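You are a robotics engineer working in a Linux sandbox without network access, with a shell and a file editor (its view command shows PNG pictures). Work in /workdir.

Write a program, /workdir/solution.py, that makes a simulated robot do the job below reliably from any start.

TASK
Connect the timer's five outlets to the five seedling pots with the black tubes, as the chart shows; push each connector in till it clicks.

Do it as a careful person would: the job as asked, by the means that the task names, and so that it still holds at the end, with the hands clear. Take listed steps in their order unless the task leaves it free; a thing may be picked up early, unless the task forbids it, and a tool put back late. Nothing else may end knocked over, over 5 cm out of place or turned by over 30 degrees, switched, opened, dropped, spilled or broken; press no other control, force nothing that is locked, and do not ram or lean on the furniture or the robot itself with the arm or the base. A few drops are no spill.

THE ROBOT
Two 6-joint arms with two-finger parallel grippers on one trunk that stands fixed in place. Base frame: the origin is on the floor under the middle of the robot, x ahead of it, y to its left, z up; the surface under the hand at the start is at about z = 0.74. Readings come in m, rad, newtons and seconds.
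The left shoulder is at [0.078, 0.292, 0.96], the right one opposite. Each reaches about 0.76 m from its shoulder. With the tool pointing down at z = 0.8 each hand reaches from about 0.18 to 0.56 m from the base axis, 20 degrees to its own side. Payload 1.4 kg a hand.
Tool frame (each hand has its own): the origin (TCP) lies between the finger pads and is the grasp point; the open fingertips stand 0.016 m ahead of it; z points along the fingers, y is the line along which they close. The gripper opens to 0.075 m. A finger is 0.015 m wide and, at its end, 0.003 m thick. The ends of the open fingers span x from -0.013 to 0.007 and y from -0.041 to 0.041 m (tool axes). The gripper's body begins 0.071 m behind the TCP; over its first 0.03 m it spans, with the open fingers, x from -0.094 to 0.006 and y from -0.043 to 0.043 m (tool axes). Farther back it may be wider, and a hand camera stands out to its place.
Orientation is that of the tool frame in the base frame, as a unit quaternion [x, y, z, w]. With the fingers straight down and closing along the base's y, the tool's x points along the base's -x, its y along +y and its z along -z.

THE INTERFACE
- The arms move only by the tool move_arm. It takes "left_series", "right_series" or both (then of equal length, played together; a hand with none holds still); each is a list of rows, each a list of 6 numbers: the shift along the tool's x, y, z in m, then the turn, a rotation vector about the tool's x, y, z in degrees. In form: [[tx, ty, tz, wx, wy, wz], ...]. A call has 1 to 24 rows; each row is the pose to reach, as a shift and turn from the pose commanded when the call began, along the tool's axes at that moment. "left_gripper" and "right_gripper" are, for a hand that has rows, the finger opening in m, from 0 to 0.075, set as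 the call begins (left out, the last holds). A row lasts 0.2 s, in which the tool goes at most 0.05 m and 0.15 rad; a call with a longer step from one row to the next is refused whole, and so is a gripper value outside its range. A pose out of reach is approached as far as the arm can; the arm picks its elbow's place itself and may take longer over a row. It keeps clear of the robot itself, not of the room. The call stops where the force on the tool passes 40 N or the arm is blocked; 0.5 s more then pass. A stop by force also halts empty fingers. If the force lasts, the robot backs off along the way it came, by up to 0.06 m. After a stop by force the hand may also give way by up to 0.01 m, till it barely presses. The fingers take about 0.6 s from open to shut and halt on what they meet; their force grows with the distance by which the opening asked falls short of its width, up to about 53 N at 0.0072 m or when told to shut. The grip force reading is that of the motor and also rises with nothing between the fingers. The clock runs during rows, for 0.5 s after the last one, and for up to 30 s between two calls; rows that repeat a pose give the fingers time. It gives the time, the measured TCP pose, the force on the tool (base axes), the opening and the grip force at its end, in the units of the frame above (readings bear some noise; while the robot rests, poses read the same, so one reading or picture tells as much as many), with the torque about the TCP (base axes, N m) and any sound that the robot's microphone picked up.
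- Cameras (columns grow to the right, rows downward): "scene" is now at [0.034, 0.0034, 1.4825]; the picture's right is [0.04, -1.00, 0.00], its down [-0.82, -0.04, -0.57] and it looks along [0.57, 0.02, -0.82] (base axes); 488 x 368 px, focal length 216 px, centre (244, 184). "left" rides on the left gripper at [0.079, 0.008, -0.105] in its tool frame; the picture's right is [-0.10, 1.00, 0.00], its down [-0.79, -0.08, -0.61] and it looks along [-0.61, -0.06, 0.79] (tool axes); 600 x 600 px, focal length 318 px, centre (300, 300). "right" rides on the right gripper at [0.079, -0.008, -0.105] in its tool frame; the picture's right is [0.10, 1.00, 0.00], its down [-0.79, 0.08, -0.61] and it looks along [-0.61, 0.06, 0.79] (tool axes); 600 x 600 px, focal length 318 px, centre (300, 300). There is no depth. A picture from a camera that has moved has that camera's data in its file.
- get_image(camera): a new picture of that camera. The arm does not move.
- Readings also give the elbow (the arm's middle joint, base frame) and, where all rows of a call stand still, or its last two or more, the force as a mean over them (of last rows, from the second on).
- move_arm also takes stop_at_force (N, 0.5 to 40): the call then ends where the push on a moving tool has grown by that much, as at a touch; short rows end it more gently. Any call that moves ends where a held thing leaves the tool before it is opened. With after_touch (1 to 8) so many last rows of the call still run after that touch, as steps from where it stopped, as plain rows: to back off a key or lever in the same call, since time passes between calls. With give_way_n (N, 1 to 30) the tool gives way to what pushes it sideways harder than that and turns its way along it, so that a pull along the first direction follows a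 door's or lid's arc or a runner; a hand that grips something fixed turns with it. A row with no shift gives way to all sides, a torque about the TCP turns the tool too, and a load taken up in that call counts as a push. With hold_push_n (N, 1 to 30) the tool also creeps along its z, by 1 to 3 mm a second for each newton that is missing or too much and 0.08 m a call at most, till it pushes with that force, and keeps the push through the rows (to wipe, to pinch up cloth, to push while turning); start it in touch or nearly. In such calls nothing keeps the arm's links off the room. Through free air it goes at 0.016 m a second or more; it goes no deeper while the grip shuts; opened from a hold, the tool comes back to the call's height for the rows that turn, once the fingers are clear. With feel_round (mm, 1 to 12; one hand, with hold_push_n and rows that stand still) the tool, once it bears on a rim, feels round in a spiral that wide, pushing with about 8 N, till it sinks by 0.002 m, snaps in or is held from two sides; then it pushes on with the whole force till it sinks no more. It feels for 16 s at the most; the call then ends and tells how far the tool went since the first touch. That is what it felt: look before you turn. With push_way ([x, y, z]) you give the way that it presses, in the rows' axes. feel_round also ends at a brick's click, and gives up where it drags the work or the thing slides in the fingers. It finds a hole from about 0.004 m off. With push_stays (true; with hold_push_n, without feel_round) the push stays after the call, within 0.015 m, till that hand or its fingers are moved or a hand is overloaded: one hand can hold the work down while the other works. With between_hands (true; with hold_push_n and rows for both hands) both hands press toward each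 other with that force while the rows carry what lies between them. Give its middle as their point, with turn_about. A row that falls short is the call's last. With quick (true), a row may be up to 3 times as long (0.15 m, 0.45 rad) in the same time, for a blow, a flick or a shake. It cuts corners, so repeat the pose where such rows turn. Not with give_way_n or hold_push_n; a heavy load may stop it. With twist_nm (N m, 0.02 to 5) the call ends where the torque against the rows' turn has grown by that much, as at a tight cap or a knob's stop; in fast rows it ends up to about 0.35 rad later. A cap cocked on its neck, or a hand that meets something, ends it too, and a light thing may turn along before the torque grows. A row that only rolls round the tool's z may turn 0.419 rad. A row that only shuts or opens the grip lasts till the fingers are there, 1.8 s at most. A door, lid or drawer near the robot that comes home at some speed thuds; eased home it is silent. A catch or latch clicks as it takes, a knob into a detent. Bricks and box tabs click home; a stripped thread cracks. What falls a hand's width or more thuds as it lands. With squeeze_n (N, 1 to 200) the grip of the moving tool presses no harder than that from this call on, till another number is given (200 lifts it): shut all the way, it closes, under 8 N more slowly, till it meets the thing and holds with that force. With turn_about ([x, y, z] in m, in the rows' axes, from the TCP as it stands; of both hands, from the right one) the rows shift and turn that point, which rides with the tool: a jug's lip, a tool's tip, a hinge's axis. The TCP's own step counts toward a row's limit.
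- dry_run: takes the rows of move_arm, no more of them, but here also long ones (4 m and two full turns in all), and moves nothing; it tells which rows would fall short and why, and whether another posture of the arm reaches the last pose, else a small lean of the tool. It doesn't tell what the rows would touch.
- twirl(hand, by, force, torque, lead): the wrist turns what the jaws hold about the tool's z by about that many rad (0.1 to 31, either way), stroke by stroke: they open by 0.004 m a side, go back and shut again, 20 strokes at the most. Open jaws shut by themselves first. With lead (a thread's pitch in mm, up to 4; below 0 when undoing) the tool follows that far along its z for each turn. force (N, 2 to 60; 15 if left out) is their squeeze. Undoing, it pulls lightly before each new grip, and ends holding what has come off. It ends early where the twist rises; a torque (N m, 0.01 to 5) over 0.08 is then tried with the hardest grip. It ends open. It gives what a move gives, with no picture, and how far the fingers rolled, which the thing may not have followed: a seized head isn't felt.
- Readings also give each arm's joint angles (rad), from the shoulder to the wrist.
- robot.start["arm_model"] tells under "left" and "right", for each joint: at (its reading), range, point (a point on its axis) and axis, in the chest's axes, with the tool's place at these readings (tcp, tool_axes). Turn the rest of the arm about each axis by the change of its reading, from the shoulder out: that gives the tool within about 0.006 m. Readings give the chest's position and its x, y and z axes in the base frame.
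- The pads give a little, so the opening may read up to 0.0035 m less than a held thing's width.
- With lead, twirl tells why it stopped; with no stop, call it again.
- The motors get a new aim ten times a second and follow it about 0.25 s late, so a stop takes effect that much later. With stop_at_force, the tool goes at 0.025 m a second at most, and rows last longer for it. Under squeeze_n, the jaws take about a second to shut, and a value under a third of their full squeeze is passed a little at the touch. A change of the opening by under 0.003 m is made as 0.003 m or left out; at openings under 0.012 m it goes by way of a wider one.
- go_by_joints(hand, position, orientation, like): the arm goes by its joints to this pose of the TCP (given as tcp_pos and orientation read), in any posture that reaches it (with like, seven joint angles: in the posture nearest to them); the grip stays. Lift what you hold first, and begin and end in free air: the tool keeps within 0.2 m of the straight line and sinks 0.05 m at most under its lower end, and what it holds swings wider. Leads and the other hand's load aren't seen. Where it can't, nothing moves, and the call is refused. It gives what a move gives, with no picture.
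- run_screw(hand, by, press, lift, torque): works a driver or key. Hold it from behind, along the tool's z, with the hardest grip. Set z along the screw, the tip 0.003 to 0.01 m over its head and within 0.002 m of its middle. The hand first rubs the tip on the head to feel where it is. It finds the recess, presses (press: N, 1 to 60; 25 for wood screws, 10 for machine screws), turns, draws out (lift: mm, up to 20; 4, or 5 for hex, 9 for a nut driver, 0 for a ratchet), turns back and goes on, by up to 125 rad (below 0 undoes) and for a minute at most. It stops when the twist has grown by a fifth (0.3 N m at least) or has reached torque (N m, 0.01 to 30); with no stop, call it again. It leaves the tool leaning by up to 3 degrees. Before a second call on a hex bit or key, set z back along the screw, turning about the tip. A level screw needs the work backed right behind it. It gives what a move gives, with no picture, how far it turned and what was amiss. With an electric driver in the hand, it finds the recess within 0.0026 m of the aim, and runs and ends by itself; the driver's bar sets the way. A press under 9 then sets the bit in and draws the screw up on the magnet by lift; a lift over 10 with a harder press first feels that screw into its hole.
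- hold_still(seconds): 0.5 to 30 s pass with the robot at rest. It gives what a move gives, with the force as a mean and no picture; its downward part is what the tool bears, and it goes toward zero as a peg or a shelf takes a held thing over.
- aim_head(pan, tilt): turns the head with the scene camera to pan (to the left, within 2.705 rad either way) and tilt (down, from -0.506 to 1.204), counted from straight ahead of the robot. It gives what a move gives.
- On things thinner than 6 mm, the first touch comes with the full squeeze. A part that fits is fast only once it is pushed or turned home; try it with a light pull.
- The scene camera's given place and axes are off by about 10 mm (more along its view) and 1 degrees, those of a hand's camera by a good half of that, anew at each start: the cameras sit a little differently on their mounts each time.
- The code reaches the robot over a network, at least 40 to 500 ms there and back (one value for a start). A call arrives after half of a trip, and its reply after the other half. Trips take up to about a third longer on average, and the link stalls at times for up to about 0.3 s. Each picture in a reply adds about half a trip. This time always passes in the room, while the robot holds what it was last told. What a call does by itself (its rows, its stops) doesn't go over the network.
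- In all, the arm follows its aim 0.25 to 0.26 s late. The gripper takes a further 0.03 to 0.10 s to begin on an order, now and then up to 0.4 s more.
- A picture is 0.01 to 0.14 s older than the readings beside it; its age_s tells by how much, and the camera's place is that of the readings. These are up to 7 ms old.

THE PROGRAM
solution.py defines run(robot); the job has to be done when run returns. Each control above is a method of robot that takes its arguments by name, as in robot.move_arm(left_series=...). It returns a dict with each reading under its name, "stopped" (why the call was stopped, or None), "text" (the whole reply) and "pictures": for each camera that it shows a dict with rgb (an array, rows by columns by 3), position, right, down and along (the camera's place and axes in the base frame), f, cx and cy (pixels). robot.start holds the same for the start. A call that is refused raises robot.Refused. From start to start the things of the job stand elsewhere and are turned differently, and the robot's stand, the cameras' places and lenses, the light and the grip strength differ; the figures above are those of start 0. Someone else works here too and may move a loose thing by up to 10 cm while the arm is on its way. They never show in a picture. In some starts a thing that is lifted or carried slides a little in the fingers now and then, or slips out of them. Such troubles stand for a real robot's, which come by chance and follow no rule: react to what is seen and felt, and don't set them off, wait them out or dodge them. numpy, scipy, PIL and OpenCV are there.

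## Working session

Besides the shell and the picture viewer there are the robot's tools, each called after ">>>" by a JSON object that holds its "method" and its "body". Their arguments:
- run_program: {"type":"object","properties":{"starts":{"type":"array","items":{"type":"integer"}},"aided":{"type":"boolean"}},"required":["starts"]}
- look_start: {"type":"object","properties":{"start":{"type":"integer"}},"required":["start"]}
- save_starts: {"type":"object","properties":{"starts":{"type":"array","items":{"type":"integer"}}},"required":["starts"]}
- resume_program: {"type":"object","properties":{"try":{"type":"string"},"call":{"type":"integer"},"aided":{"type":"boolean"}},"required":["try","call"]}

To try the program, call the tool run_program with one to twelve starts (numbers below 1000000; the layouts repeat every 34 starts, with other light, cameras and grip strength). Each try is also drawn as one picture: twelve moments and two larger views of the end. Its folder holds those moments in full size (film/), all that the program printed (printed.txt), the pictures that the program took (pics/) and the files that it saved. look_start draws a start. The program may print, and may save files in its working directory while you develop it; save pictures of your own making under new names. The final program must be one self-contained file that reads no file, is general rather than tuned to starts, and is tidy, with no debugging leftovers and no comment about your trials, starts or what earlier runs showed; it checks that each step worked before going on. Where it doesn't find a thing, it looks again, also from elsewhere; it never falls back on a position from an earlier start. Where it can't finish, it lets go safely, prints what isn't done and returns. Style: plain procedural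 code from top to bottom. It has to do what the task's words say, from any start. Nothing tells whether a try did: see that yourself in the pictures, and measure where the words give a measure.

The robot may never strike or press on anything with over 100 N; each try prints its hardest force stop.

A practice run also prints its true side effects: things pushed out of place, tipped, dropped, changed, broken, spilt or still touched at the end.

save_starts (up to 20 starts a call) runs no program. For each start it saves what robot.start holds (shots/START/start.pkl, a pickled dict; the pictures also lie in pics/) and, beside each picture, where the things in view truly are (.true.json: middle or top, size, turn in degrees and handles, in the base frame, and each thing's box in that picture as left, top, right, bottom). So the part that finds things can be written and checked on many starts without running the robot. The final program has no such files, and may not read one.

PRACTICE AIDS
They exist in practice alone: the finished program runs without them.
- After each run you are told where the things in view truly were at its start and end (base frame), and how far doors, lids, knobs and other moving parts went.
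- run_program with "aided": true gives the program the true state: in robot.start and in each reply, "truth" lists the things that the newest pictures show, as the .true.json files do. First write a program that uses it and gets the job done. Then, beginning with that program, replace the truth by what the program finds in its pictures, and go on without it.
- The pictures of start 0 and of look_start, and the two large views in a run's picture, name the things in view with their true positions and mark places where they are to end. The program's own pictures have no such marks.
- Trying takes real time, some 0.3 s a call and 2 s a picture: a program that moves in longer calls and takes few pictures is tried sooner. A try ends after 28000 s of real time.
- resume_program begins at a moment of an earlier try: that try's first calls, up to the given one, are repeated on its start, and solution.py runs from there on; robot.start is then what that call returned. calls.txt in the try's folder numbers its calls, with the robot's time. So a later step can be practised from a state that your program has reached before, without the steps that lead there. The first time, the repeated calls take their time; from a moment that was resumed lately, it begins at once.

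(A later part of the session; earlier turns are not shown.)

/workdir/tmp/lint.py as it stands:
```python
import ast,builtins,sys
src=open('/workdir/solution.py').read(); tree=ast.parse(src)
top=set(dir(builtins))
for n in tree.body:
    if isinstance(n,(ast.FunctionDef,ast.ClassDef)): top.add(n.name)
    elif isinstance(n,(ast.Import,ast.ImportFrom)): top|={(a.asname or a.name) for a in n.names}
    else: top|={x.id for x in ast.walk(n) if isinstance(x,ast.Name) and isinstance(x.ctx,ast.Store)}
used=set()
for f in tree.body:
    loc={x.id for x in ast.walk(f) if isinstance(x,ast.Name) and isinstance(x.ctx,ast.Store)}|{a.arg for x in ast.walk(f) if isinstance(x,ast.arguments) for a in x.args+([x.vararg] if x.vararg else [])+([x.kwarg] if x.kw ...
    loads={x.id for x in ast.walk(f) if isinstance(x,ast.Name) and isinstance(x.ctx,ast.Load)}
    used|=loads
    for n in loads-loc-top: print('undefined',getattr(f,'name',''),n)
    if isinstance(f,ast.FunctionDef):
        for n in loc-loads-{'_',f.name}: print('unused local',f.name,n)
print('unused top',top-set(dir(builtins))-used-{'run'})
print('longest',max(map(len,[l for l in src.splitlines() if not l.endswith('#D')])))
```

>>> {"method": "run_program", "body": {"starts": [476,479,482,485,488,491,494,497,500,503,506,509], "aided": false}}

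```text
start 476: the program ran to its end; ended at 863 s after 465 calls; force stops 0; side effects: none; picture: runs/051_start476/film.png
truly, at the start (base frame, m): drip tube middle [0.295, 0.009, 0.743]; tube connector middle [0.294, 0.263, 0.746], turned 0.0 degrees; tube connector middle [0.295, -0.245, 0.746], turned -180.0 degrees; drip tube middle [0.336, 0.051, 0.743]; tube connector middle [0.34, 0.305, 0.746], turned -1.0 degrees; tube connector middle [0.332, -0.203, 0.746], turned 179.0 degrees; drip tube middle [0.381, 0.158, 0.744]; tube connector middle [0.384, 0.411, 0.746], turned 2.0 degrees; tube connector middle [0.379, -0.096, 0.746], turned -177.0 degrees; drip tube middle [0.391, 0.062, 0.743]; tube connector middle [0.355, 0.313, 0.746], turned 10.0 degrees; tube connector middle [0.408, -0.191, 0.746], turned -177.0 degrees; drip tube middle [0.462, 0.082, 0.743]; tube connector middle [0.445, 0.336, 0.746], turned 4.0 degrees; tube connector middle [0.479, -0.171, 0.746], turned -176.0 degrees
truly, at the end (base frame, m): drip tube middle [0.368, 0.245, 0.772]; tube connector middle [0.492, 0.126, 0.776], turned -90.0 degrees; tube connector middle [0.492, 0.34, 0.808], turned -90.0 degrees; drip tube middle [0.374, -0.119, 0.77]; tube connector middle [0.492, -0.245, 0.808], turned -90.0 degrees; tube connector middle [0.492, 0.018, 0.776], turned -89.0 degrees; drip tube middle [0.368, 0.165, 0.765]; tube connector middle [0.492, 0.054, 0.775], turned -90.0 degrees; tube connector middle [0.492, 0.255, 0.808], turned -90.0 degrees; drip tube middle [0.374, -0.048, 0.767]; tube connector middle [0.492, -0.16, 0.808], turned -90.0 degrees; tube connector middle [0.492, 0.09, 0.776], turned -90.0 degrees; drip tube middle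 [0.377, 0.043, 0.762]; tube connector middle [0.492, 0.162, 0.776], turned -90.0 degrees; tube connector middle [0.492, -0.075, 0.808], turned -90.0 degrees; brown sampler box lid flap middle [0.445, 0.613, 0.741], turned to -0.0 degrees (shut 90.0, open 0.0)
truly, parts that move: brown sampler box lid flap turns from 90 (shut) to 0 (open) degrees: 0 at the start, 0 to 0 on the way, -0 at the end; brown sampler box right lid wing turns from 90 (shut) to 0 (open) degrees: 0 at the start, 0 to 0 on the way, 0 at the end; brown sampler box lid turns from 90 (shut) to 0 (open) degrees: 0 at the start, 0 to 0 on the way, -0 at the end; brown sampler box left lid wing turns from 90 (shut) to 0 (open) degrees: 0 at the start, 0 to 0 on the way, 0 at the end; brown sampler box right back ear turns from 90 (shut) to 0 (open) degrees: 0 at the start, 0 to 0 on the way, 0 at the end; brown sampler box back wall turns from 90 (shut) to 0 (open) degrees: -0 at the start, -0 to -0 on the way, -0 at the end
All five outlets are connected as the chart shows.

start 479: the program ran to its end; ended at 837 s after 506 calls; force stops 0; side effects: none; picture: runs/051_start479/film.png
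truly, at the start (base frame, m): drip tube middle [0.271, 0.004, 0.743]; tube connector middle [0.274, 0.258, 0.746], turned -1.0 degrees; tube connector middle [0.269, -0.25, 0.746], turned 179.0 degrees; drip tube middle [0.414, 0.146, 0.743]; tube connector middle [0.437, 0.397, 0.746], turned -6.0 degrees; tube connector middle [0.361, -0.1, 0.746], turned 163.0 degrees; drip tube middle [0.338, 0.022, 0.743]; tube connector middle [0.312, 0.274, 0.746], turned 6.0 degrees; tube connector middle [0.365, -0.231, 0.746], turned -174.0 degrees; drip tube middle [0.405, 0.056, 0.744]; tube connector middle [0.416, 0.309, 0.746], turned -8.0 degrees; tube connector middle [0.402, -0.198, 0.746], turned 178.0 degrees; drip tube middle [0.436, -0.023, 0.743]; tube connector middle [0.436, 0.23, 0.746], turned 4.0 degrees; tube connector middle [0.436, -0.277, 0.746], turned -179.0 degrees; brown sampler box lid flap middle [0.445, 0.613, 0.741], turned to 0.0 degrees (shut 90.0, open 0.0)
truly, at the end (base frame, m): drip tube middle [0.369, 0.172, 0.765]; tube connector middle [0.492, 0.054, 0.775], turned -90.0 degrees; tube connector middle [0.492, 0.255, 0.808], turned -90.0 degrees; drip tube middle [0.377, 0.022, 0.763]; tube connector middle [0.492, 0.162, 0.776], turned -90.0 degrees; tube connector middle [0.492, -0.075, 0.808], turned -90.0 degrees; drip tube middle [0.374, -0.047, 0.767]; tube connector middle [0.492, -0.16, 0.808], turned -90.0 degrees; tube connector middle [0.492, 0.09, 0.776], turned -90.0 degrees; drip tube middle [0.369, 0.239, 0.77]; tube connector middle [0.492, 0.126, 0.776], turned -90.0 degrees; tube connector middle [0.492, 0.34, 0.808], turned -90.0 degrees; drip tube middle [0.375, -0.123, 0.771]; tube connector middle [0.492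, -0.245, 0.808], turned -90.0 degrees; tube connector middle [0.492, 0.018, 0.776], turned -90.0 degrees; brown sampler box lid flap middle [0.445, 0.613, 0.741], turned to -0.0 degrees (shut 90.0, open 0.0)
truly, parts that move: brown sampler box lid flap turns from 90 (shut) to 0 (open) degrees: 0 at the start, 0 to 0 on the way, -0 at the end; brown sampler box right lid wing turns from 90 (shut) to 0 (open) degrees: 0 at the start, 0 to 0 on the way, 0 at the end; brown sampler box lid turns from 90 (shut) to 0 (open) degrees: 0 at the start, 0 to 0 on the way, 0 at the end; brown sampler box right back ear turns from 90 (shut) to 0 (open) degrees: 0 at the start, 0 to 0 on the way, 0 at the end; brown sampler box left lid wing turns from 90 (shut) to 0 (open) degrees: 0 at the start, 0 to 0 on the way, 0 at the end; brown sampler box back wall turns from 90 (shut) to 0 (open) degrees: -0 at the start, -0 to -0 on the way, -0 at the end
All five outlets are connected as the chart shows.

start 482: the program ran to its end; ended at 867 s after 493 calls; force stops 0; side effects: none; picture: runs/051_start482/film.png
truly, at the start (base frame, m): drip tube middle [0.233, 0.135, 0.743]; tube connector middle [0.247, 0.389, 0.746], turned -3.0 degrees; tube connector middle [0.219, -0.119, 0.746], turned 177.0 degrees; drip tube middle [0.296, 0.095, 0.743]; tube connector middle [0.335, 0.346, 0.746], turned -8.0 degrees; tube connector middle [0.259, -0.156, 0.746], turned 172.0 degrees; drip tube middle [0.298, 0.001, 0.744]; tube connector middle [0.263, 0.25, 0.746], turned 20.0 degrees; tube connector middle [0.293, -0.252, 0.746], turned 178.0 degrees; drip tube middle [0.358, -0.017, 0.743]; tube connector middle [0.369, 0.236, 0.746], turned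 -2.0 degrees; tube connector middle [0.347, -0.271, 0.746], turned 177.0 degrees; drip tube middle [0.409, 0.149, 0.743]; tube connector middle [0.4, 0.402, 0.746], turned 2.0 degrees; tube connector middle [0.419, -0.105, 0.746], turned -178.0 degrees
truly, at the end (base frame, m): drip tube middle [0.318, 0.168, 0.765]; tube connector middle [0.442, 0.054, 0.775], turned -90.0 degrees; tube connector middle [0.442, 0.255, 0.808], turned -90.0 degrees; drip tube middle [0.318, 0.244, 0.771]; tube connector middle [0.442, 0.126, 0.776], turned -90.0 degrees; tube connector middle [0.442, 0.34, 0.808], turned -90.0 degrees; drip tube middle [0.323, -0.047, 0.768]; tube connector middle [0.442, -0.16, 0.808], turned -90.0 degrees; tube connector middle [0.442, 0.09, 0.776], turned -90.0 degrees; drip tube middle [0.324, -0.122, 0.773]; tube connector middle [0.442, -0.245, 0.808], turned -90.0 degrees; tube connector middle [0.442, 0.018, 0.776], turned -90.0 degrees; drip tube middle [0.326, 0.021, 0.763]; tube connector middle [0.442, 0.162, 0.776], turned -90.0 degrees; tube connector middle [0.442, -0.075, 0.808], turned -90.0 degrees; brown sampler box lid flap middle [0.395, 0.613, 0.741], turned to -0.0 degrees (shut 90.0, open 0.0)
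truly, parts that move: brown sampler box lid flap turns from 90 (shut) to 0 (open) degrees: 0 at the start, 0 to 0 on the way, -0 at the end; brown sampler box lid turns from 90 (shut) to 0 (open) degrees: 0 at the start, 0 to 0 on the way, -0 at the end; brown sampler box back wall turns from 90 (shut) to 0 (open) degrees: -0 at the start, -0 to -0 on the way, -0 at the end
All five outlets are connected as the chart shows.

start 485: the program ran to its end; ended at 789 s after 458 calls; force stops 0; side effects: none; picture: runs/051_start485/film.png
truly, at the start (base frame, m): drip tube middle [0.245, -0.108, 0.743]; tube connector middle [0.245, 0.146, 0.746], turned 1.0 degrees; tube connector middle [0.242, -0.362, 0.746], turned 179.0 degrees; drip tube middle [0.28, -0.081, 0.746]; tube connector middle [0.259, 0.171, 0.746], turned -3.0 degrees; tube connector middle [0.29, -0.334, 0.746], turned 174.0 degrees; drip tube middle [0.287, -0.055, 0.743]; tube connector middle [0.305, 0.197, 0.746], turned 2.0 degrees; tube connector middle [0.277, -0.307, 0.746], turned -173.0 degrees; drip tube middle [0.358, 0.061, 0.743]; tube connector middle [0.368, 0.315, 0.746], turned -2.0 degrees; tube connector middle [0.349, -0.193, 0.746], turned 178.0 degrees; drip tube middle [0.378, -0.081, 0.743]; tube connector middle [0.411, 0.171, 0.746], turned -8.0 degrees; tube connector middle [0.344, -0.333, 0.746], turned 172.0 degrees; brown sampler box lid flap middle [0.395, 0.513, 0.741], turned to 0.0 degrees (shut 90.0, open 0.0)
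truly, at the end (base frame, m): drip tube middle [0.324, -0.073, 0.765]; tube connector middle [0.442, -0.175, 0.808], turned -90.0 degrees; tube connector middle [0.442, 0.062, 0.776], turned -90.0 degrees; drip tube middle [0.323, -0.144, 0.767]; tube connector middle [0.442, -0.26, 0.808], turned -90.0 degrees; tube connector middle [0.442, -0.011, 0.776], turned -89.0 degrees; drip tube middle [0.324, -0.222, 0.771]; tube connector middle [0.442, -0.345, 0.808], turned -90.0 degrees; tube connector middle [0.442, -0.082, 0.776], turned -90.0 degrees; drip tube middle [0.318, 0.141, 0.771]; tube connector middle [0.442, 0.026, 0.775], turned -90.0 degrees; tube connector middle [0.442, 0.24, 0.808], turned -90.0 degrees; drip tube middle [0.319, 0.06, 0.764]; tube connector middle [0.442, -0.046, 0.775], turned -88.0 degrees; tube connector middle [0.442, 0.155, 0.808], turned -90.0 degrees; brown sampler box lid flap middle [0.395, 0.513, 0.741], turned to -0.0 degrees (shut 90.0, open 0.0)
truly, parts that move: brown sampler box lid flap turns from 90 (shut) to 0 (open) degrees: 0 at the start, 0 to 0 on the way, -0 at the end; brown sampler box right lid wing turns from 90 (shut) to 0 (open) degrees: 0 at the start, 0 to 0 on the way, 0 at the end; brown sampler box back wall turns from 90 (shut) to 0 (open) degrees: -0 at the start, -0 to -0 on the way, -0 at the end
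All five outlets are connected as the chart shows.

start 488: the program ran to its end; ended at 808 s after 484 calls; force stops 0; side effects: none; picture: runs/051_start488/film.png
truly, at the start (base frame, m): drip tube middle [0.31, 0.041, 0.743]; tube connector middle [0.307, 0.294, 0.746], turned -2.0 degrees; tube connector middle [0.319, -0.213, 0.746], turned 180.0 degrees; drip tube middle [0.366, 0.187, 0.745]; tube connector middle [0.338, 0.438, 0.746], turned 0.0 degrees; tube connector middle [0.452, -0.046, 0.753], turned -145.0 degrees; drip tube middle [0.425, 0.193, 0.746]; tube connector middle [0.461, 0.444, 0.746], turned -1.0 degrees; tube connector middle [0.373, -0.055, 0.746], turned 166.0 degrees; drip tube middle [0.408, 0.182, 0.746]; tube connector middle [0.394, 0.436, 0.746], turned -1.0 degrees; tube connector middle [0.448, -0.069, 0.746], turned -172.0 degrees; drip tube middle [0.429, 0.054, 0.743]; tube connector middle [0.462, 0.303, 0.746], turned 3.0 degrees; tube connector middle [0.391, -0.195, 0.746], turned 178.0 degrees
truly, at the end (base frame, m): drip tube middle [0.374, -0.07, 0.77]; tube connector middle [0.492, -0.195, 0.808], turned -90.0 degrees; tube connector middle [0.492, 0.068, 0.776], turned -90.0 degrees; drip tube middle [0.368, 0.218, 0.767]; tube connector middle [0.492, 0.104, 0.776], turned -90.0 degrees; tube connector middle [0.492, 0.305, 0.808], turned -90.0 degrees; drip tube middle [0.38, 0.076, 0.761]; tube connector middle [0.492, 0.212, 0.776], turned -89.0 degrees; tube connector middle [0.492, -0.025, 0.807], turned -91.0 degrees; drip tube middle [0.368, 0.29, 0.772]; tube connector middle [0.492, 0.176, 0.776], turned -90.0 degrees; tube connector middle [0.492, 0.39, 0.808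], turned -90.0 degrees; drip tube middle [0.374, 0.003, 0.766]; tube connector middle [0.492, 0.14, 0.776], turned -90.0 degrees; tube connector middle [0.492, -0.11, 0.808], turned -90.0 degrees; brown sampler box lid flap middle [0.445, 0.663, 0.741], turned to -0.0 degrees (shut 90.0, open 0.0)
truly, parts that move: brown sampler box lid flap turns from 90 (shut) to 0 (open) degrees: 0 at the start, 0 to 0 on the way, -0 at the end; brown sampler box right lid wing turns from 90 (shut) to 0 (open) degrees: 0 at the start, 0 to 0 on the way, 0 at the end; brown sampler box lid turns from 90 (shut) to 0 (open) degrees: 0 at the start, 0 to 0 on the way, 0 at the end; brown sampler box left lid wing turns from 90 (shut) to 0 (open) degrees: 0 at the start, 0 to 0 on the way, 0 at the end
All five outlets are connected as the chart shows.

start 491: the program ran to its end; ended at 1088 s after 665 calls; force stops 1, the hardest at 40 N; side effects: none; picture: runs/051_start491/film.png
truly, at the start (base frame, m): drip tube middle [0.252, 0.014, 0.743]; tube connector middle [0.254, 0.268, 0.746], turned -1.0 degrees; tube connector middle [0.249, -0.24, 0.746], turned 179.0 degrees; drip tube middle [0.333, 0.078, 0.743]; tube connector middle [0.323, 0.332, 0.746], turned 2.0 degrees; tube connector middle [0.343, -0.175, 0.746], turned -178.0 degrees; drip tube middle [0.302, -0.096, 0.744]; tube connector middle [0.353, 0.153, 0.747], turned -16.0 degrees; tube connector middle [0.264, -0.347, 0.746], turned 172.0 degrees; drip tube middle [0.403, 0.019, 0.743]; tube connector middle [0.43, 0.272, 0.746], turned -7.0 degrees; tube connector middle [0.376, -0.233, 0.746], turned 174.0 degrees; drip tube middle [0.428, -0.077, 0.743]; tube connector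 middle [0.436, 0.177, 0.746], turned -6.0 degrees; tube connector middle [0.428, -0.331, 0.746], turned -180.0 degrees; brown sampler box lid flap middle [0.395, 0.513, 0.741], turned to 0.0 degrees (shut 90.0, open 0.0)
truly, at the end (base frame, m): drip tube middle [0.319, 0.147, 0.771]; tube connector middle [0.442, 0.026, 0.776], turned -91.0 degrees; tube connector middle [0.442, 0.24, 0.808], turned -91.0 degrees; drip tube middle [0.325, -0.222, 0.771]; tube connector middle [0.442, -0.083, 0.776], turned -88.0 degrees; tube connector middle [0.442, -0.345, 0.808], turned -90.0 degrees; drip tube middle [0.324, -0.148, 0.766]; tube connector middle [0.442, -0.26, 0.807], turned -91.0 degrees; tube connector middle [0.442, -0.01, 0.776], turned -89.0 degrees; drip tube middle [0.319, 0.062, 0.764]; tube connector middle [0.442, -0.046, 0.775], turned -90.0 degrees; tube connector middle [0.442, 0.155, 0.808], turned -92.0 degrees; drip tube middle [0.326, -0.078, 0.764]; tube connector middle [0.442, -0.175, 0.808], turned -89.0 degrees; brown sampler box lid flap middle [0.395, 0.513, 0.741], turned to -0.0 degrees (shut 90.0, open 0.0); brown sampler box right lid wing middle [0.299, 0.611, 0.741], turned to 0.0 degrees (shut 90.0, open 0.0)
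truly, parts that move: brown sampler box lid flap turns from 90 (shut) to 0 (open) degrees: 0 at the start, 0 to 0 on the way, -0 at the end; brown sampler box right lid wing turns from 90 (shut) to 0 (open) degrees: 0 at the start, 0 to 0 on the way, 0 at the end; brown sampler box lid turns from 90 (shut) to 0 (open) degrees: 0 at the start, 0 to 0 on the way, 0 at the end; brown sampler box back wall turns from 90 (shut) to 0 (open) degrees: -0 at the start, -0 to -0 on the way, 0 at the end
All five outlets are connected as the chart shows.

start 494: the program ran to its end; ended at 934 s after 550 calls; force stops 0; side effects: none; picture: runs/051_start494/film.png
truly, at the start (base frame, m): drip tube middle [0.333, 0.062, 0.743]; tube connector middle [0.344, 0.316, 0.746], turned -3.0 degrees; tube connector middle [0.321, -0.192, 0.746], turned 177.0 degrees; drip tube middle [0.388, 0.175, 0.743]; tube connector middle [0.39, 0.429, 0.746], turned 0.0 degrees; tube connector middle [0.387, -0.079, 0.746], turned 180.0 degrees; drip tube middle [0.425, 0.039, 0.743]; tube connector middle [0.408, 0.293, 0.746], turned 4.0 degrees; tube connector middle [0.442, -0.214, 0.746], turned -176.0 degrees; drip tube middle [0.499, 0.225, 0.744]; tube connector middle [0.501, 0.476, 0.746], turned 10.0 degrees; tube connector middle [0.471, -0.026, 0.746], turned 177.0 degrees; drip tube middle [0.494, 0.102, 0.743]; tube connector middle [0.472, 0.355, 0.746], turned 4.0 degrees; tube connector middle [0.504, -0.152, 0.746], turned -177.0 degrees
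truly, at the end (base frame, m): drip tube middle [0.425, 0.006, 0.765]; tube connector middle [0.542, 0.14, 0.776], turned -90.0 degrees; tube connector middle [0.542, -0.11, 0.808], turned -90.0 degrees; drip tube middle [0.418, 0.292, 0.772]; tube connector middle [0.542, 0.176, 0.776], turned -90.0 degrees; tube connector middle [0.542, 0.39, 0.808], turned -90.0 degrees; drip tube middle [0.418, 0.218, 0.767]; tube connector middle [0.542, 0.104, 0.776], turned -90.0 degrees; tube connector middle [0.542, 0.305, 0.807], turned -92.0 degrees; drip tube middle [0.424, 0.089, 0.764]; tube connector middle [0.542, 0.212, 0.776], turned -90.0 degrees; tube connector middle [0.542, -0.025, 0.808], turned -89.0 degrees; drip tube middle [0.426, -0.07, 0.767]; tube connector middle [0.542, 0.068, 0.776], turned -90.0 degrees; tube connector middle [0.542, -0.195, 0.808], turned -90.0 degrees; brown sampler box lid flap middle [0.495, 0.663, 0.741], turned to -0.0 degrees (shut 90.0, open 0.0)
truly, parts that move: brown sampler box lid flap turns from 90 (shut) to 0 (open) degrees: 0 at the start, 0 to 0 on the way, -0 at the end; brown sampler box right lid wing turns from 90 (shut) to 0 (open) degrees: 0 at the start, 0 to 0 on the way, -0 at the end; brown sampler box lid turns from 90 (shut) to 0 (open) degrees: 0 at the start, 0 to 0 on the way, -0 at the end; brown sampler box left lid wing turns from 90 (shut) to 0 (open) degrees: 0 at the start, 0 to 0 on the way, 0 at the end; brown sampler box right back ear turns from 90 (shut) to 0 (open) degrees: 0 at the start, 0 to 0 on the way, 0 at the end; brown sampler box back wall turns from 90 (shut) to 0 (open) degrees: -0 at the start, -0 to -0 on the way, -0 at the end
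All five outlets are connected as the chart shows.

start 497: the program ran to its end; ended at 844 s after 499 calls; force stops 0; side effects: none; picture: runs/051_start497/film.png
truly, at the start (base frame, m): drip tube middle [0.254, -0.081, 0.743]; tube connector middle [0.254, 0.173, 0.746], turned 0.0 degrees; tube connector middle [0.253, -0.335, 0.746], turned 178.0 degrees; drip tube middle [0.304, -0.05, 0.745]; tube connector middle [0.323, 0.202, 0.746], turned -12.0 degrees; tube connector middle [0.302, -0.303, 0.747], turned 174.0 degrees; drip tube middle [0.307, -0.182, 0.746]; tube connector middle [0.337, 0.07, 0.746], turned 180.0 degrees; tube connector middle [0.258, -0.432, 0.747], turned -7.0 degrees; drip tube middle [0.329, -0.116, 0.743]; tube connector middle [0.354, 0.137, 0.746], turned -4.0 degrees; tube connector middle [0.302, -0.368, 0.746], turned 173.0 degrees; drip tube middle [0.386, -0.035, 0.743]; tube connector middle [0.355, 0.218, 0.746], turned 7.0 degrees; tube connector middle [0.418, -0.287, 0.746], turned -173.0 degrees; brown sampler box lid flap middle [0.395, 0.463, 0.741], turned to 0.0 degrees (shut 90.0, open 0.0)
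truly, at the end (base frame, m): drip tube middle [0.318, 0.093, 0.771]; tube connector middle [0.442, -0.024, 0.776], turned -91.0 degrees; tube connector middle [0.442, 0.19, 0.808], turned -91.0 degrees; drip tube middle [0.318, 0.02, 0.767]; tube connector middle [0.442, -0.096, 0.776], turned -90.0 degrees; tube connector middle [0.442, 0.105, 0.808], turned -91.0 degrees; drip tube middle [0.327, -0.195, 0.771]; tube connector middle [0.442, -0.31, 0.808], turned 90.0 degrees; tube connector middle [0.442, -0.06, 0.776], turned 92.0 degrees; drip tube middle [0.324, -0.271, 0.772]; tube connector middle [0.442, -0.395, 0.808], turned -90.0 degrees; tube connector middle [0.442, -0.132, 0.776], turned -90.0 degrees; drip tube middle [0.329, -0.133, 0.764]; tube connector middle [0.442, -0.225, 0.808], turned -90.0 degrees; tube connector middle [0.442, 0.012, 0.776], turned -91.0 degrees; brown sampler box right lid wing middle [0.299, 0.561, 0.741], turned to 0.0 degrees (shut 90.0, open 0.0)
truly, parts that move: brown sampler box lid flap turns from 90 (shut) to 0 (open) degrees: 0 at the start, 0 to 0 on the way, -0 at the end; brown sampler box right lid wing turns from 90 (shut) to 0 (open) degrees: 0 at the start, 0 to 0 on the way, 0 at the end; brown sampler box lid turns from 90 (shut) to 0 (open) degrees: 0 at the start, 0 to 0 on the way, 0 at the end; brown sampler box right back ear turns from 90 (shut) to 0 (open) degrees: 0 at the start, 0 to 0 on the way, 0 at the end; brown sampler box back wall turns from 90 (shut) to 0 (open) degrees: -0 at the start, -0 to -0 on the way, -0 at the end; brown sampler box left lid wing turns from 90 (shut) to 0 (open) degrees: 0 at the start, 0 to 0 on the way, 0 at the end; brown sampler box left back ear turns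 from 90 (shut) to 0 (open) degrees: 0 at the start, 0 to 0 on the way, 0 at the end; brown sampler box right side turns from 90 (shut) to 0 (open) degrees: 0 at the start, 0 to 0 on the way, 0 at the end
All five outlets are connected as the chart shows.

start 500: the program ran to its end; ended at 864 s after 516 calls; force stops 0; side effects: none; picture: runs/051_start500/film.png
truly, at the start (base frame, m): drip tube middle [0.259, 0.016, 0.744]; tube connector middle [0.239, 0.267, 0.746], turned -1.0 degrees; tube connector middle [0.293, -0.235, 0.746], turned -172.0 degrees; drip tube middle [0.313, 0.186, 0.743]; tube connector middle [0.32, 0.439, 0.746], turned -3.0 degrees; tube connector middle [0.298, -0.067, 0.746], turned 175.0 degrees; drip tube middle [0.267, 0.115, 0.744]; tube connector middle [0.349, 0.354, 0.746], turned 156.0 degrees; tube connector middle [0.211, -0.132, 0.747], turned -9.0 degrees; drip tube middle [0.405, 0.23, 0.744]; tube connector middle [0.441, 0.479, 0.746], turned 1.0 degrees; tube connector middle [0.364, -0.019, 0.746], turned 178.0 degrees; drip tube middle [0.395, 0.088, 0.743]; tube connector middle [0.39, 0.341, 0.746], turned 0.0 degrees; tube connector middle [0.392, -0.167, 0.746], turned 179.0 degrees; chart middle [0.663, 0.038, 0.873], turned -93.0 degrees
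truly, at the end (base frame, m): drip tube middle [0.324, -0.069, 0.771]; tube connector middle [0.442, -0.195, 0.808], turned -90.0 degrees; tube connector middle [0.442, 0.068, 0.775], turned -90.0 degrees; drip tube middle [0.318, 0.218, 0.767]; tube connector middle [0.442, 0.104, 0.776], turned -90.0 degrees; tube connector middle [0.442, 0.305, 0.808], turned -90.0 degrees; drip tube middle [0.319, 0.293, 0.774]; tube connector middle [0.442, 0.176, 0.776], turned 90.0 degrees; tube connector middle [0.442, 0.39, 0.807], turned 90.0 degrees; drip tube middle [0.326, 0.072, 0.764]; tube connector middle [0.442, 0.212, 0.776], turned -90.0 degrees; tube connector middle [0.442, -0.025, 0.808], turned -90.0 degrees; drip tube middle [0.323, 0.003, 0.767]; tube connector middle [0.442, 0.14, 0.776], turned -90.0 degrees; tube connector middle [0.442, -0.11, 0.808], turned -90.0 degrees; brown sampler box lid flap middle [0.395, 0.663, 0.741], turned to -0.0 degrees (shut 90.0, open 0.0)
truly, parts that move: brown sampler box lid flap turns from 90 (shut) to 0 (open) degrees: 0 at the start, 0 to 0 on the way, -0 at the end; brown sampler box right lid wing turns from 90 (shut) to 0 (open) degrees: 0 at the start, 0 to 0 on the way, 0 at the end; brown sampler box lid turns from 90 (shut) to 0 (open) degrees: 0 at the start, 0 to 0 on the way, -0 at the end; brown sampler box left lid wing turns from 90 (shut) to 0 (open) degrees: 0 at the start, 0 to 0 on the way, 0 at the end; brown sampler box back wall turns from 90 (shut) to 0 (open) degrees: 0 at the start, 0 to 0 on the way, 0 at the end
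All five outlets are connected as the chart shows.

start 503: the program ran to its end; ended at 966 s after 554 calls; force stops 0; side effects: none; picture: runs/051_start503/film.png
truly, at the start (base frame, m): drip tube middle [0.361, 0.139, 0.743]; tube connector middle [0.386, 0.392, 0.746], turned -7.0 degrees; tube connector middle [0.341, -0.114, 0.746], turned 175.0 degrees; drip tube middle [0.429, -0.062, 0.744]; tube connector middle [0.369, 0.185, 0.746], turned 17.0 degrees; tube connector middle [0.474, -0.311, 0.746], turned -171.0 degrees; drip tube middle [0.43, 0.099, 0.743]; tube connector middle [0.42, 0.352, 0.746], turned 2.0 degrees; tube connector middle [0.42, -0.154, 0.746], turned 178.0 degrees; drip tube middle [0.51, 0.104, 0.744]; tube connector middle [0.534, 0.357, 0.746], turned -3.0 degrees; tube connector middle [0.493, -0.149, 0.746], turned 180.0 degrees; drip tube middle [0.507, -0.025, 0.743]; tube connector middle [0.496, 0.228, 0.746], turned 1.0 degrees; tube connector middle [0.515, -0.279, 0.746], turned -177.0 degrees; brown sampler box right lid wing middle [0.399, 0.711, 0.741], turned to 0.0 degrees (shut 90.0, open 0.0)
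truly, at the end (base frame, m): drip tube middle [0.425, 0.028, 0.763]; tube connector middle [0.542, 0.162, 0.776], turned -90.0 degrees; tube connector middle [0.542, -0.075, 0.808], turned -90.0 degrees; drip tube middle [0.424, -0.045, 0.769]; tube connector middle [0.542, 0.09, 0.776], turned -90.0 degrees; tube connector middle [0.542, -0.16, 0.808], turned -90.0 degrees; drip tube middle [0.418, 0.241, 0.771]; tube connector middle [0.542, 0.126, 0.776], turned -90.0 degrees; tube connector middle [0.542, 0.34, 0.808], turned -90.0 degrees; drip tube middle [0.419, 0.169, 0.767]; tube connector middle [0.542, 0.054, 0.776], turned -90.0 degrees; tube connector middle [0.542, 0.255, 0.808], turned -90.0 degrees; drip tube middle [0.425, -0.122, 0.768]; tube connector middle [0.542, -0.245, 0.808], turned -90.0 degrees; tube connector middle [0.542, 0.018, 0.776], turned -88.0 degrees; brown sampler box lid flap middle [0.495, 0.613, 0.742], turned to -0.0 degrees (shut 90.0, open 0.0)
truly, parts that move: brown sampler box right lid wing turns from 90 (shut) to 0 (open) degrees: 0 at the start, 0 to 0 on the way, 0 at the end; brown sampler box lid flap turns from 90 (shut) to 0 (open) degrees: 0 at the start, 0 to 0 on the way, -0 at the end; brown sampler box lid turns from 90 (shut) to 0 (open) degrees: 0 at the start, 0 to 0 on the way, -0 at the end
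All five outlets are connected as the chart shows.

start 506: the program ran to its end; ended at 879 s after 505 calls; force stops 0; side effects: none; picture: runs/051_start506/film.png
truly, at the start (base frame, m): drip tube middle [0.307, 0.057, 0.743]; tube connector middle [0.278, 0.309, 0.746], turned 7.0 degrees; tube connector middle [0.341, -0.195, 0.746], turned -174.0 degrees; drip tube middle [0.335, 0.145, 0.744]; tube connector middle [0.366, 0.396, 0.746], turned -5.0 degrees; tube connector middle [0.259, -0.093, 0.746], turned 147.0 degrees; drip tube middle [0.472, 0.189, 0.744]; tube connector middle [0.48, 0.442, 0.746], turned -4.0 degrees; tube connector middle [0.489, -0.063, 0.746], turned -168.0 degrees; drip tube middle [0.409, 0.192, 0.743]; tube connector middle [0.428, 0.445, 0.746], turned -4.0 degrees; tube connector middle [0.389, -0.062, 0.746], turned 176.0 degrees; drip tube middle [0.45, 0.035, 0.745]; tube connector middle [0.439, 0.287, 0.746], turned 8.0 degrees; tube connector middle [0.426, -0.217, 0.746], turned 174.0 degrees
truly, at the end (base frame, m): drip tube middle [0.375, 0.078, 0.763]; tube connector middle [0.492, 0.212, 0.776], turned -90.0 degrees; tube connector middle [0.492, -0.025, 0.807], turned -89.0 degrees; drip tube middle [0.368, 0.292, 0.771]; tube connector middle [0.492, 0.176, 0.776], turned -90.0 degrees; tube connector middle [0.492, 0.39, 0.808], turned -90.0 degrees; drip tube middle [0.368, 0.218, 0.767]; tube connector middle [0.492, 0.104, 0.776], turned -90.0 degrees; tube connector middle [0.492, 0.305, 0.808], turned -90.0 degrees; drip tube middle [0.374, 0.001, 0.766]; tube connector middle [0.492, 0.14, 0.776], turned -90.0 degrees; tube connector middle [0.492, -0.11, 0.808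], turned -90.0 degrees; drip tube middle [0.375, -0.072, 0.772]; tube connector middle [0.492, -0.195, 0.808], turned -90.0 degrees; tube connector middle [0.492, 0.068, 0.775], turned -84.0 degrees; brown sampler box lid flap middle [0.445, 0.663, 0.741], turned to -0.0 degrees (shut 90.0, open 0.0)
truly, parts that move: brown sampler box lid flap turns from 90 (shut) to 0 (open) degrees: 0 at the start, 0 to 0 on the way, -0 at the end; brown sampler box lid turns from 90 (shut) to 0 (open) degrees: 0 at the start, 0 to 0 on the way, 0 at the end
All five outlets are connected as the chart shows.

start 509: the program ran to its end; ended at 924 s after 510 calls; force stops 0; side effects: none; picture: runs/051_start509/film.png
truly, at the start (base frame, m): drip tube middle [0.344, 0.042, 0.743]; tube connector middle [0.344, 0.296, 0.746], turned 0.0 degrees; tube connector middle [0.345, -0.212, 0.746], turned -180.0 degrees; drip tube middle [0.509, 0.196, 0.776]; tube connector middle [0.499, 0.423, 0.746], turned -18.0 degrees; tube connector middle [0.657, 0.029, 0.81], turned -52.0 degrees; drip tube middle [0.444, 0.011, 0.743]; tube connector middle [0.434, 0.265, 0.746], turned 3.0 degrees; tube connector middle [0.454, -0.242, 0.746], turned -176.0 degrees; drip tube middle [0.423, 0.103, 0.744]; tube connector middle [0.4, 0.356, 0.746], turned 6.0 degrees; tube connector middle [0.428, -0.15, 0.747], turned 173.0 degrees; drip tube middle [0.495, 0.074, 0.743]; tube connector middle [0.498, 0.328, 0.746], turned -3.0 degrees; tube connector middle [0.498, -0.18, 0.746], turned -179.0 degrees; brown sampler box lid flap middle [0.495, 0.663, 0.741], turned to 0.0 degrees (shut 90.0, open 0.0)
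truly, at the end (base frame, m): drip tube middle [0.424, -0.069, 0.773]; tube connector middle [0.542, 0.068, 0.776], turned -90.0 degrees; tube connector middle [0.542, -0.195, 0.808], turned -91.0 degrees; drip tube middle [0.426, 0.073, 0.766]; tube connector middle [0.542, 0.212, 0.776], turned -91.0 degrees; tube connector middle [0.542, -0.025, 0.808], turned -92.0 degrees; drip tube middle [0.418, 0.218, 0.767]; tube connector middle [0.542, 0.104, 0.776], turned -90.0 degrees; tube connector middle [0.542, 0.305, 0.808], turned -90.0 degrees; drip tube middle [0.418, 0.289, 0.771]; tube connector middle [0.542, 0.176, 0.776], turned -90.0 degrees; tube connector middle [0.542, 0.39, 0.808], turned -90.0 degrees; drip tube middle [0.423, 0.004, 0.767]; tube connector middle [0.542, 0.14, 0.776], turned -90.0 degrees; tube connector middle [0.542, -0.11, 0.808], turned -90.0 degrees; brown sampler box lid flap middle [0.495, 0.663, 0.741], turned to -0.0 degrees (shut 90.0, open 0.0)
truly, parts that move: brown sampler box lid flap turns from 90 (shut) to 0 (open) degrees: 0 at the start, 0 to 0 on the way, -0 at the end; brown sampler box right lid wing turns from 90 (shut) to 0 (open) degrees: 0 at the start, 0 to 0 on the way, 0 at the end; brown sampler box lid turns from 90 (shut) to 0 (open) degrees: 0 at the start, 0 to 0 on the way, 0 at the end
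All five outlets are connected as the chart shows.
```

```bash
cd /workdir; cat runs/051_start*/printed.txt | sort | uniq -c; ls runs/051_start491/film; ls runs/051_start491/pics | tail -8; grep -n -i -E "stop" runs/051_start491/calls.txt | cut -c1-250 | head; tail -5 runs/051_start491/calls.txt | cut -c1-200; cat dev/pv.py
```

```text
     12 All five outlets are connected as the chart shows.
00_0s.png
01_35s.png
02_75s.png
03_132s.png
04_184s.png
05_257s.png
06_364s.png
07_504s.png
08_657s.png
09_817s.png
10_955s.png
11_1088s.png
704_right.json
704_right.png
707_right.json
707_right.png
720_left.json
720_left.png
721_right.json
721_right.png
661 1082.9 s move_arm
662 1085.1 s move_arm
663 1085.2 s get_image
664 1085.4 s get_image
665 1088.0 s move_arm
import sys,glob,os
from PIL import Image, ImageDraw
run=sys.argv[1]; cols=int(sys.argv[2]); size=int(sys.argv[3]); ims=[]
for a in sys.argv[4:]:
    if a[0]=='f':
        p=glob.glob(f'runs/{run}/film/{a[1:]}_*')[0]; im=Image.open(p).convert('RGB'); w,h=im.size; im=im.crop((w*.15,h*.2,w*.85,h*.9)).resize((size,int(size*.75)))
    else:
        p=glob.glob(f'runs/{run}/pics/{int(a):03d}_*.png')[0]; im=Image.open(p).convert('RGB').rotate(180).crop((0,150,600,600)).resize((size,int(size*.75)))
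    ImageDraw.Draw(im).text((5,5),os.path.basename(p),fill=(255,255,0)); ims.append(im)
W=Image.new('RGB',(cols*size,-(-len(ims)//cols)*int(size*.75)))
for i,im in enumerate(ims): W.paste(im,(size*(i%cols),int(size*.75)*(i//cols)))
W.save('tmp/a.png')
```

View /workdir/runs/051_start491/film.png

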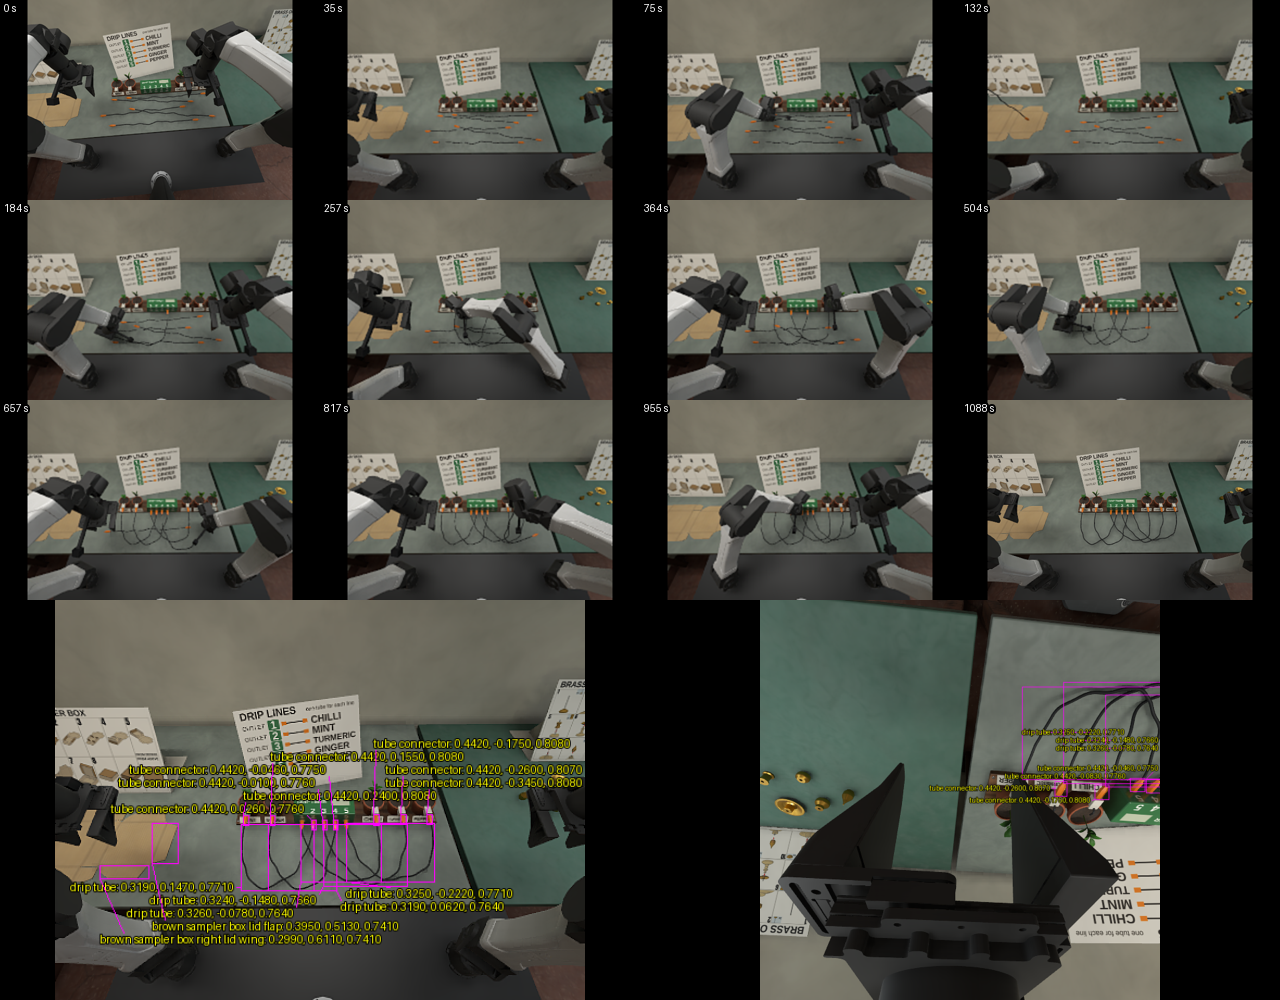

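```bash
cd /workdir && python3 - <<'E'
from PIL import Image
import glob
a=Image.open('runs/051_start491/pics/720_left.png').convert('RGB').rotate(180)
b=Image.open('runs/051_start491/pics/721_right.png').convert('RGB').rotate(180)
f=Image.open('runs/051_start491/film/11_1088s.png').convert('RGB'); print(f.size)
w,h=f.size
c=f.crop((int(w*.33),int(h*.4),int(w*.75),int(h*.78))).resize((900,610),Image.LANCZOS)
W=Image.new('RGB',(1400,1310)); W.paste(a.resize((700,700)),(0,0)); W.paste(b.resize((700,700)),(700,0)); W.paste(c,(250,700)); W.save('tmp/a.png')
E
head -3 runs/051_start491/calls.txt; awk '{print $4,$5,$6,$7}' runs/051_start491/calls.txt | sort | uniq -c; grep get_image runs/051_start491/calls.txt | awk '{printf "%s@%s ", $1,$2}'; ls runs/051_start491/pics/*.png | xargs -n1 basename | tr '\n' ' '
```

```text
(640, 400)
1 2.2 s move_arm
2 3.3 s aim_head
3 3.4 s get_image
      1 aim_head   
    111 get_image   
      2 hold_still   
    551 move_arm   
3@3.4 5@6.3 7@8.2 9@11.0 11@13.6 13@16.1 16@22.2 18@24.2 20@26.9 22@29.5 24@32.0 27@38.4 28@38.7 30@44.6 43@62.8 44@63.1 46@69.0 59@88.6 60@88.9 62@94.8 70@104.0 72@108.2 87@141.9 103@174.6 104@174.9 106@180.3 114@188.8 119@200.3 131@221.1 132@221.4 134@226.7 142@234.8 149@255.8 151@257.3 165@284.4 166@284.7 168@289.4 176@297.8 181@309.3 187@322.0 188@322.4 190@326.8 198@335.0 203@346.8 215@367.8 216@368.1 218@372.9 226@381.0 232@400.6 245@425.3 246@425.5 248@429.8 256@438.1 261@449.4 273@470.6 274@470.8 276@475.9 284@484.0 286@488.4 301@520.8 320@561.1 339@601.6 350@620.5 351@620.7 353@624.1 367@644.9 368@645.1 370@648.9 378@657.0 383@669.4 395@690.7 396@690.9 398@695.9 406@704.1 421@741.6 422@741.9 424@746.6 432@755.3 438@765.6 439@765.8 441@770.9 449@779.3 455@789.9 456@790.1 458@795.0 466@803.4 472@821.1 488@853.8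 489@854.0 491@857.8 499@865.9 505@879.7 507@881.1 519@902.1 520@902.4 522@905.7 534@920.0 546@934.6 558@949.0 571@967.6 583@982.1 595@996.7 607@1011.3 619@1026.1 631@1040.9 644@1059.3 645@1059.5 647@1061.7 650@1066.3 663@1085.2 664@1085.4 000_left.png 000_right.png 000_scene.png 003_scene.png 005_left.png 007_left.png 010_left.png 012_left.png 015_left.png 019_right.png 021_right.png 023_right.png 026_right.png 028_right.png 032_left.png 033_right.png 036_left.png 052_left.png 053_right.png 056_left.png 072_left.png 073_right.png 076_left.png 085_left.png 088_right.png 107_left.png 127_left.png 128_right.png 130_left.png 139_left.png 145_left.png 159_left.png 160_right.png 162_right.png 171_right.png 179_right.png 182_right.png 197_left.png 198_right.png 201_right.png 209_right.png 215_right.png 221_left.png 222_right.png 225_right.png 233_right.png 239_right.png 252_left.png 253_right.png 255_left.png 263_left.png 270_left.png 284_left.png 285_right.png 288_left.png 296_left.png 301_left.png 314_left.png 315_right.png 317_right.png 326_right.png 328_left.png 344_right.png 365_right.png 385_right.png 396_left.png 397_right.png 400_right.png 414_left.png 415_right.png 417_right.png 426_right.png 431_right.png 443_left.png 444_right.png 447_left.png 455_left.png 471_left.png 472_right.png 474_right.png 482_right.png 488_left.png 489_right.png 491_right.png 500_right.png 506_left.png 507_right.png 509_right.png 517_right.png 524_right.png 540_left.png 541_right.png 543_right.png 552_right.png 558_right.png 560_right.png 572_left.png 573_right.png 576_left.png 588_left.png 600_left.png 612_left.png 626_right.png 638_right.png 650_right.png 663_right.png 675_right.png 687_right.png 701_left.png 702_right.png 704_right.png 707_right.png 720_left.png 721_right.png 
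```

View /workdir/tmp/a.png

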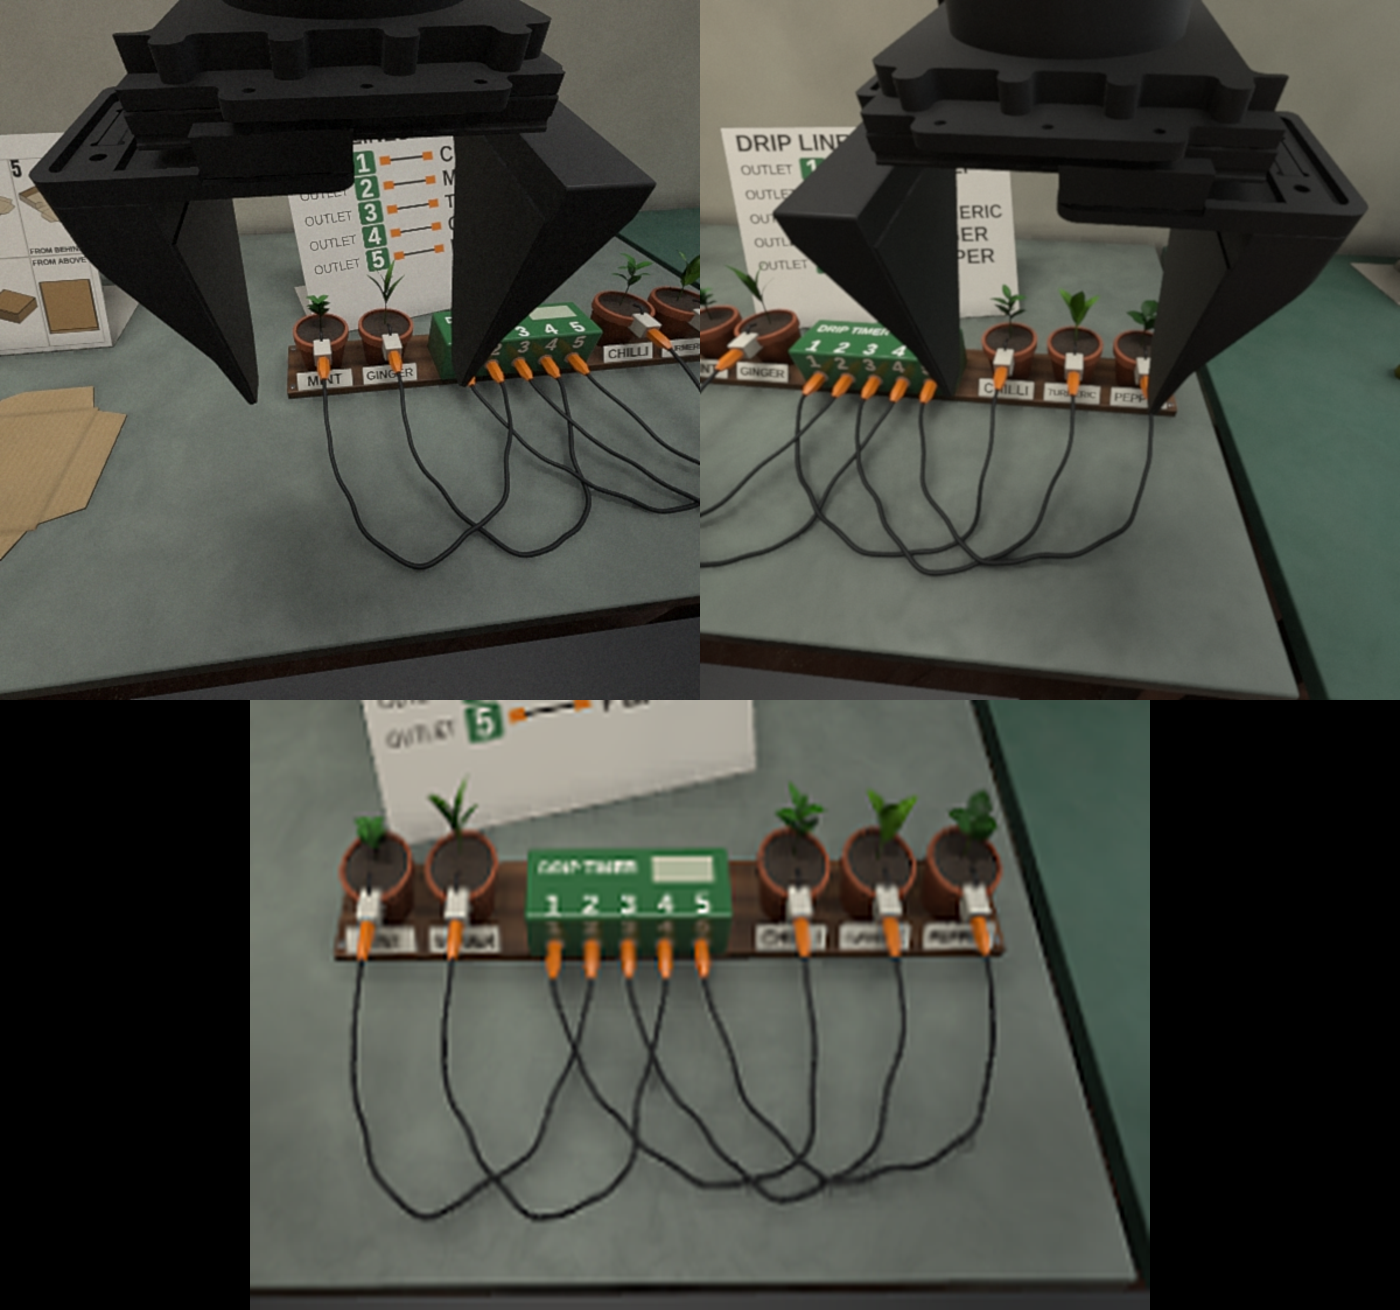

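```bash
cd /workdir && cmp solution.py runs/051_start509/solution.py && echo same-as-run; python3 tmp/lint.py; grep -nE "^import|^from" solution.py; grep -niE "trial|start [0-9]|run [0-9]|debug|todo|earlier run|truth|pickle|\bopen\(|imread|np\.load|\.save" solution.py; grep -n "print(" solution.py; sed -n 1,30p solution.py
```

```text
same-as-run
unused top set()
longest 120
11:import itertools
12:from types import SimpleNamespace
14:import cv2
15:import numpy as np
16:from scipy.optimize import least_squares, linear_sum_assignment
17:from scipy.spatial.transform import Rotation
964:        print('A connector has slipped out of the %s hand.' % side)
1002:                print('The tube of outlet %d has come out at one end.' % (line.outlet + 1))
1473:        print('All five outlets are connected as the chart shows.')
1477:        print('Not finished: %s. Outlets not connected: %s' % (reason, missing or 'none'))
"""Connect the drip timer's five outlets to the seedling pots as the chart shows.

The hand cameras are calibrated on the fingertips and on the board's ten holes, and the chart's words are matched
with the pots' labels. Then, line by line, a tube is drawn out of the heap by one end, lifted till it hangs and laid
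afresh towards its pot. The held end goes into the outlet. The other end is picked up, pulled lightly to make sure
that it belongs to the same tube, and goes into the pot's socket. A connector counts as plugged once it has clicked,
and for as long as it is seen in its hole. At the end the connectors are pushed home once more.

Lengths are in metres. A yaw of 0 points into the board (the base's +x).
"""
import itertools
from types import SimpleNamespace

import cv2
import numpy as np
from scipy.optimize import least_squares, linear_sum_assignment
from scipy.spatial.transform import Rotation

SIDES = ('left', 'right')
OUTWARD = {'left': 1, 'right': -1}
OTHER = {'left': 'right', 'right': 'left'}
FORWARD, LEFT, UP = np.eye(3)

# The board, measured from the hole of outlet 3: outlets 1 to 5, then the pots' sockets from left to right.
HOLES = np.array([[0, 0.0362 * k, 0] for k in (2, 1, 0, -1, -2)]
                 + [[0, y, 0.032] for y in (0.2521, 0.1663, -0.1661, -0.2516, -0.3371)])
LABEL, LABEL_UP = np.array([0.012, 0, -0.0124]), np.array([0.582, 0, 0.813])  # the labels lean below the sockets
TABLE_Z = 0.74
OUTLET_HEIGHT = 0.035
BRINK, SIDE_BRINK = -0.245, -0.415  # nearer to the robot or further right, a connector is at the table's edge
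```

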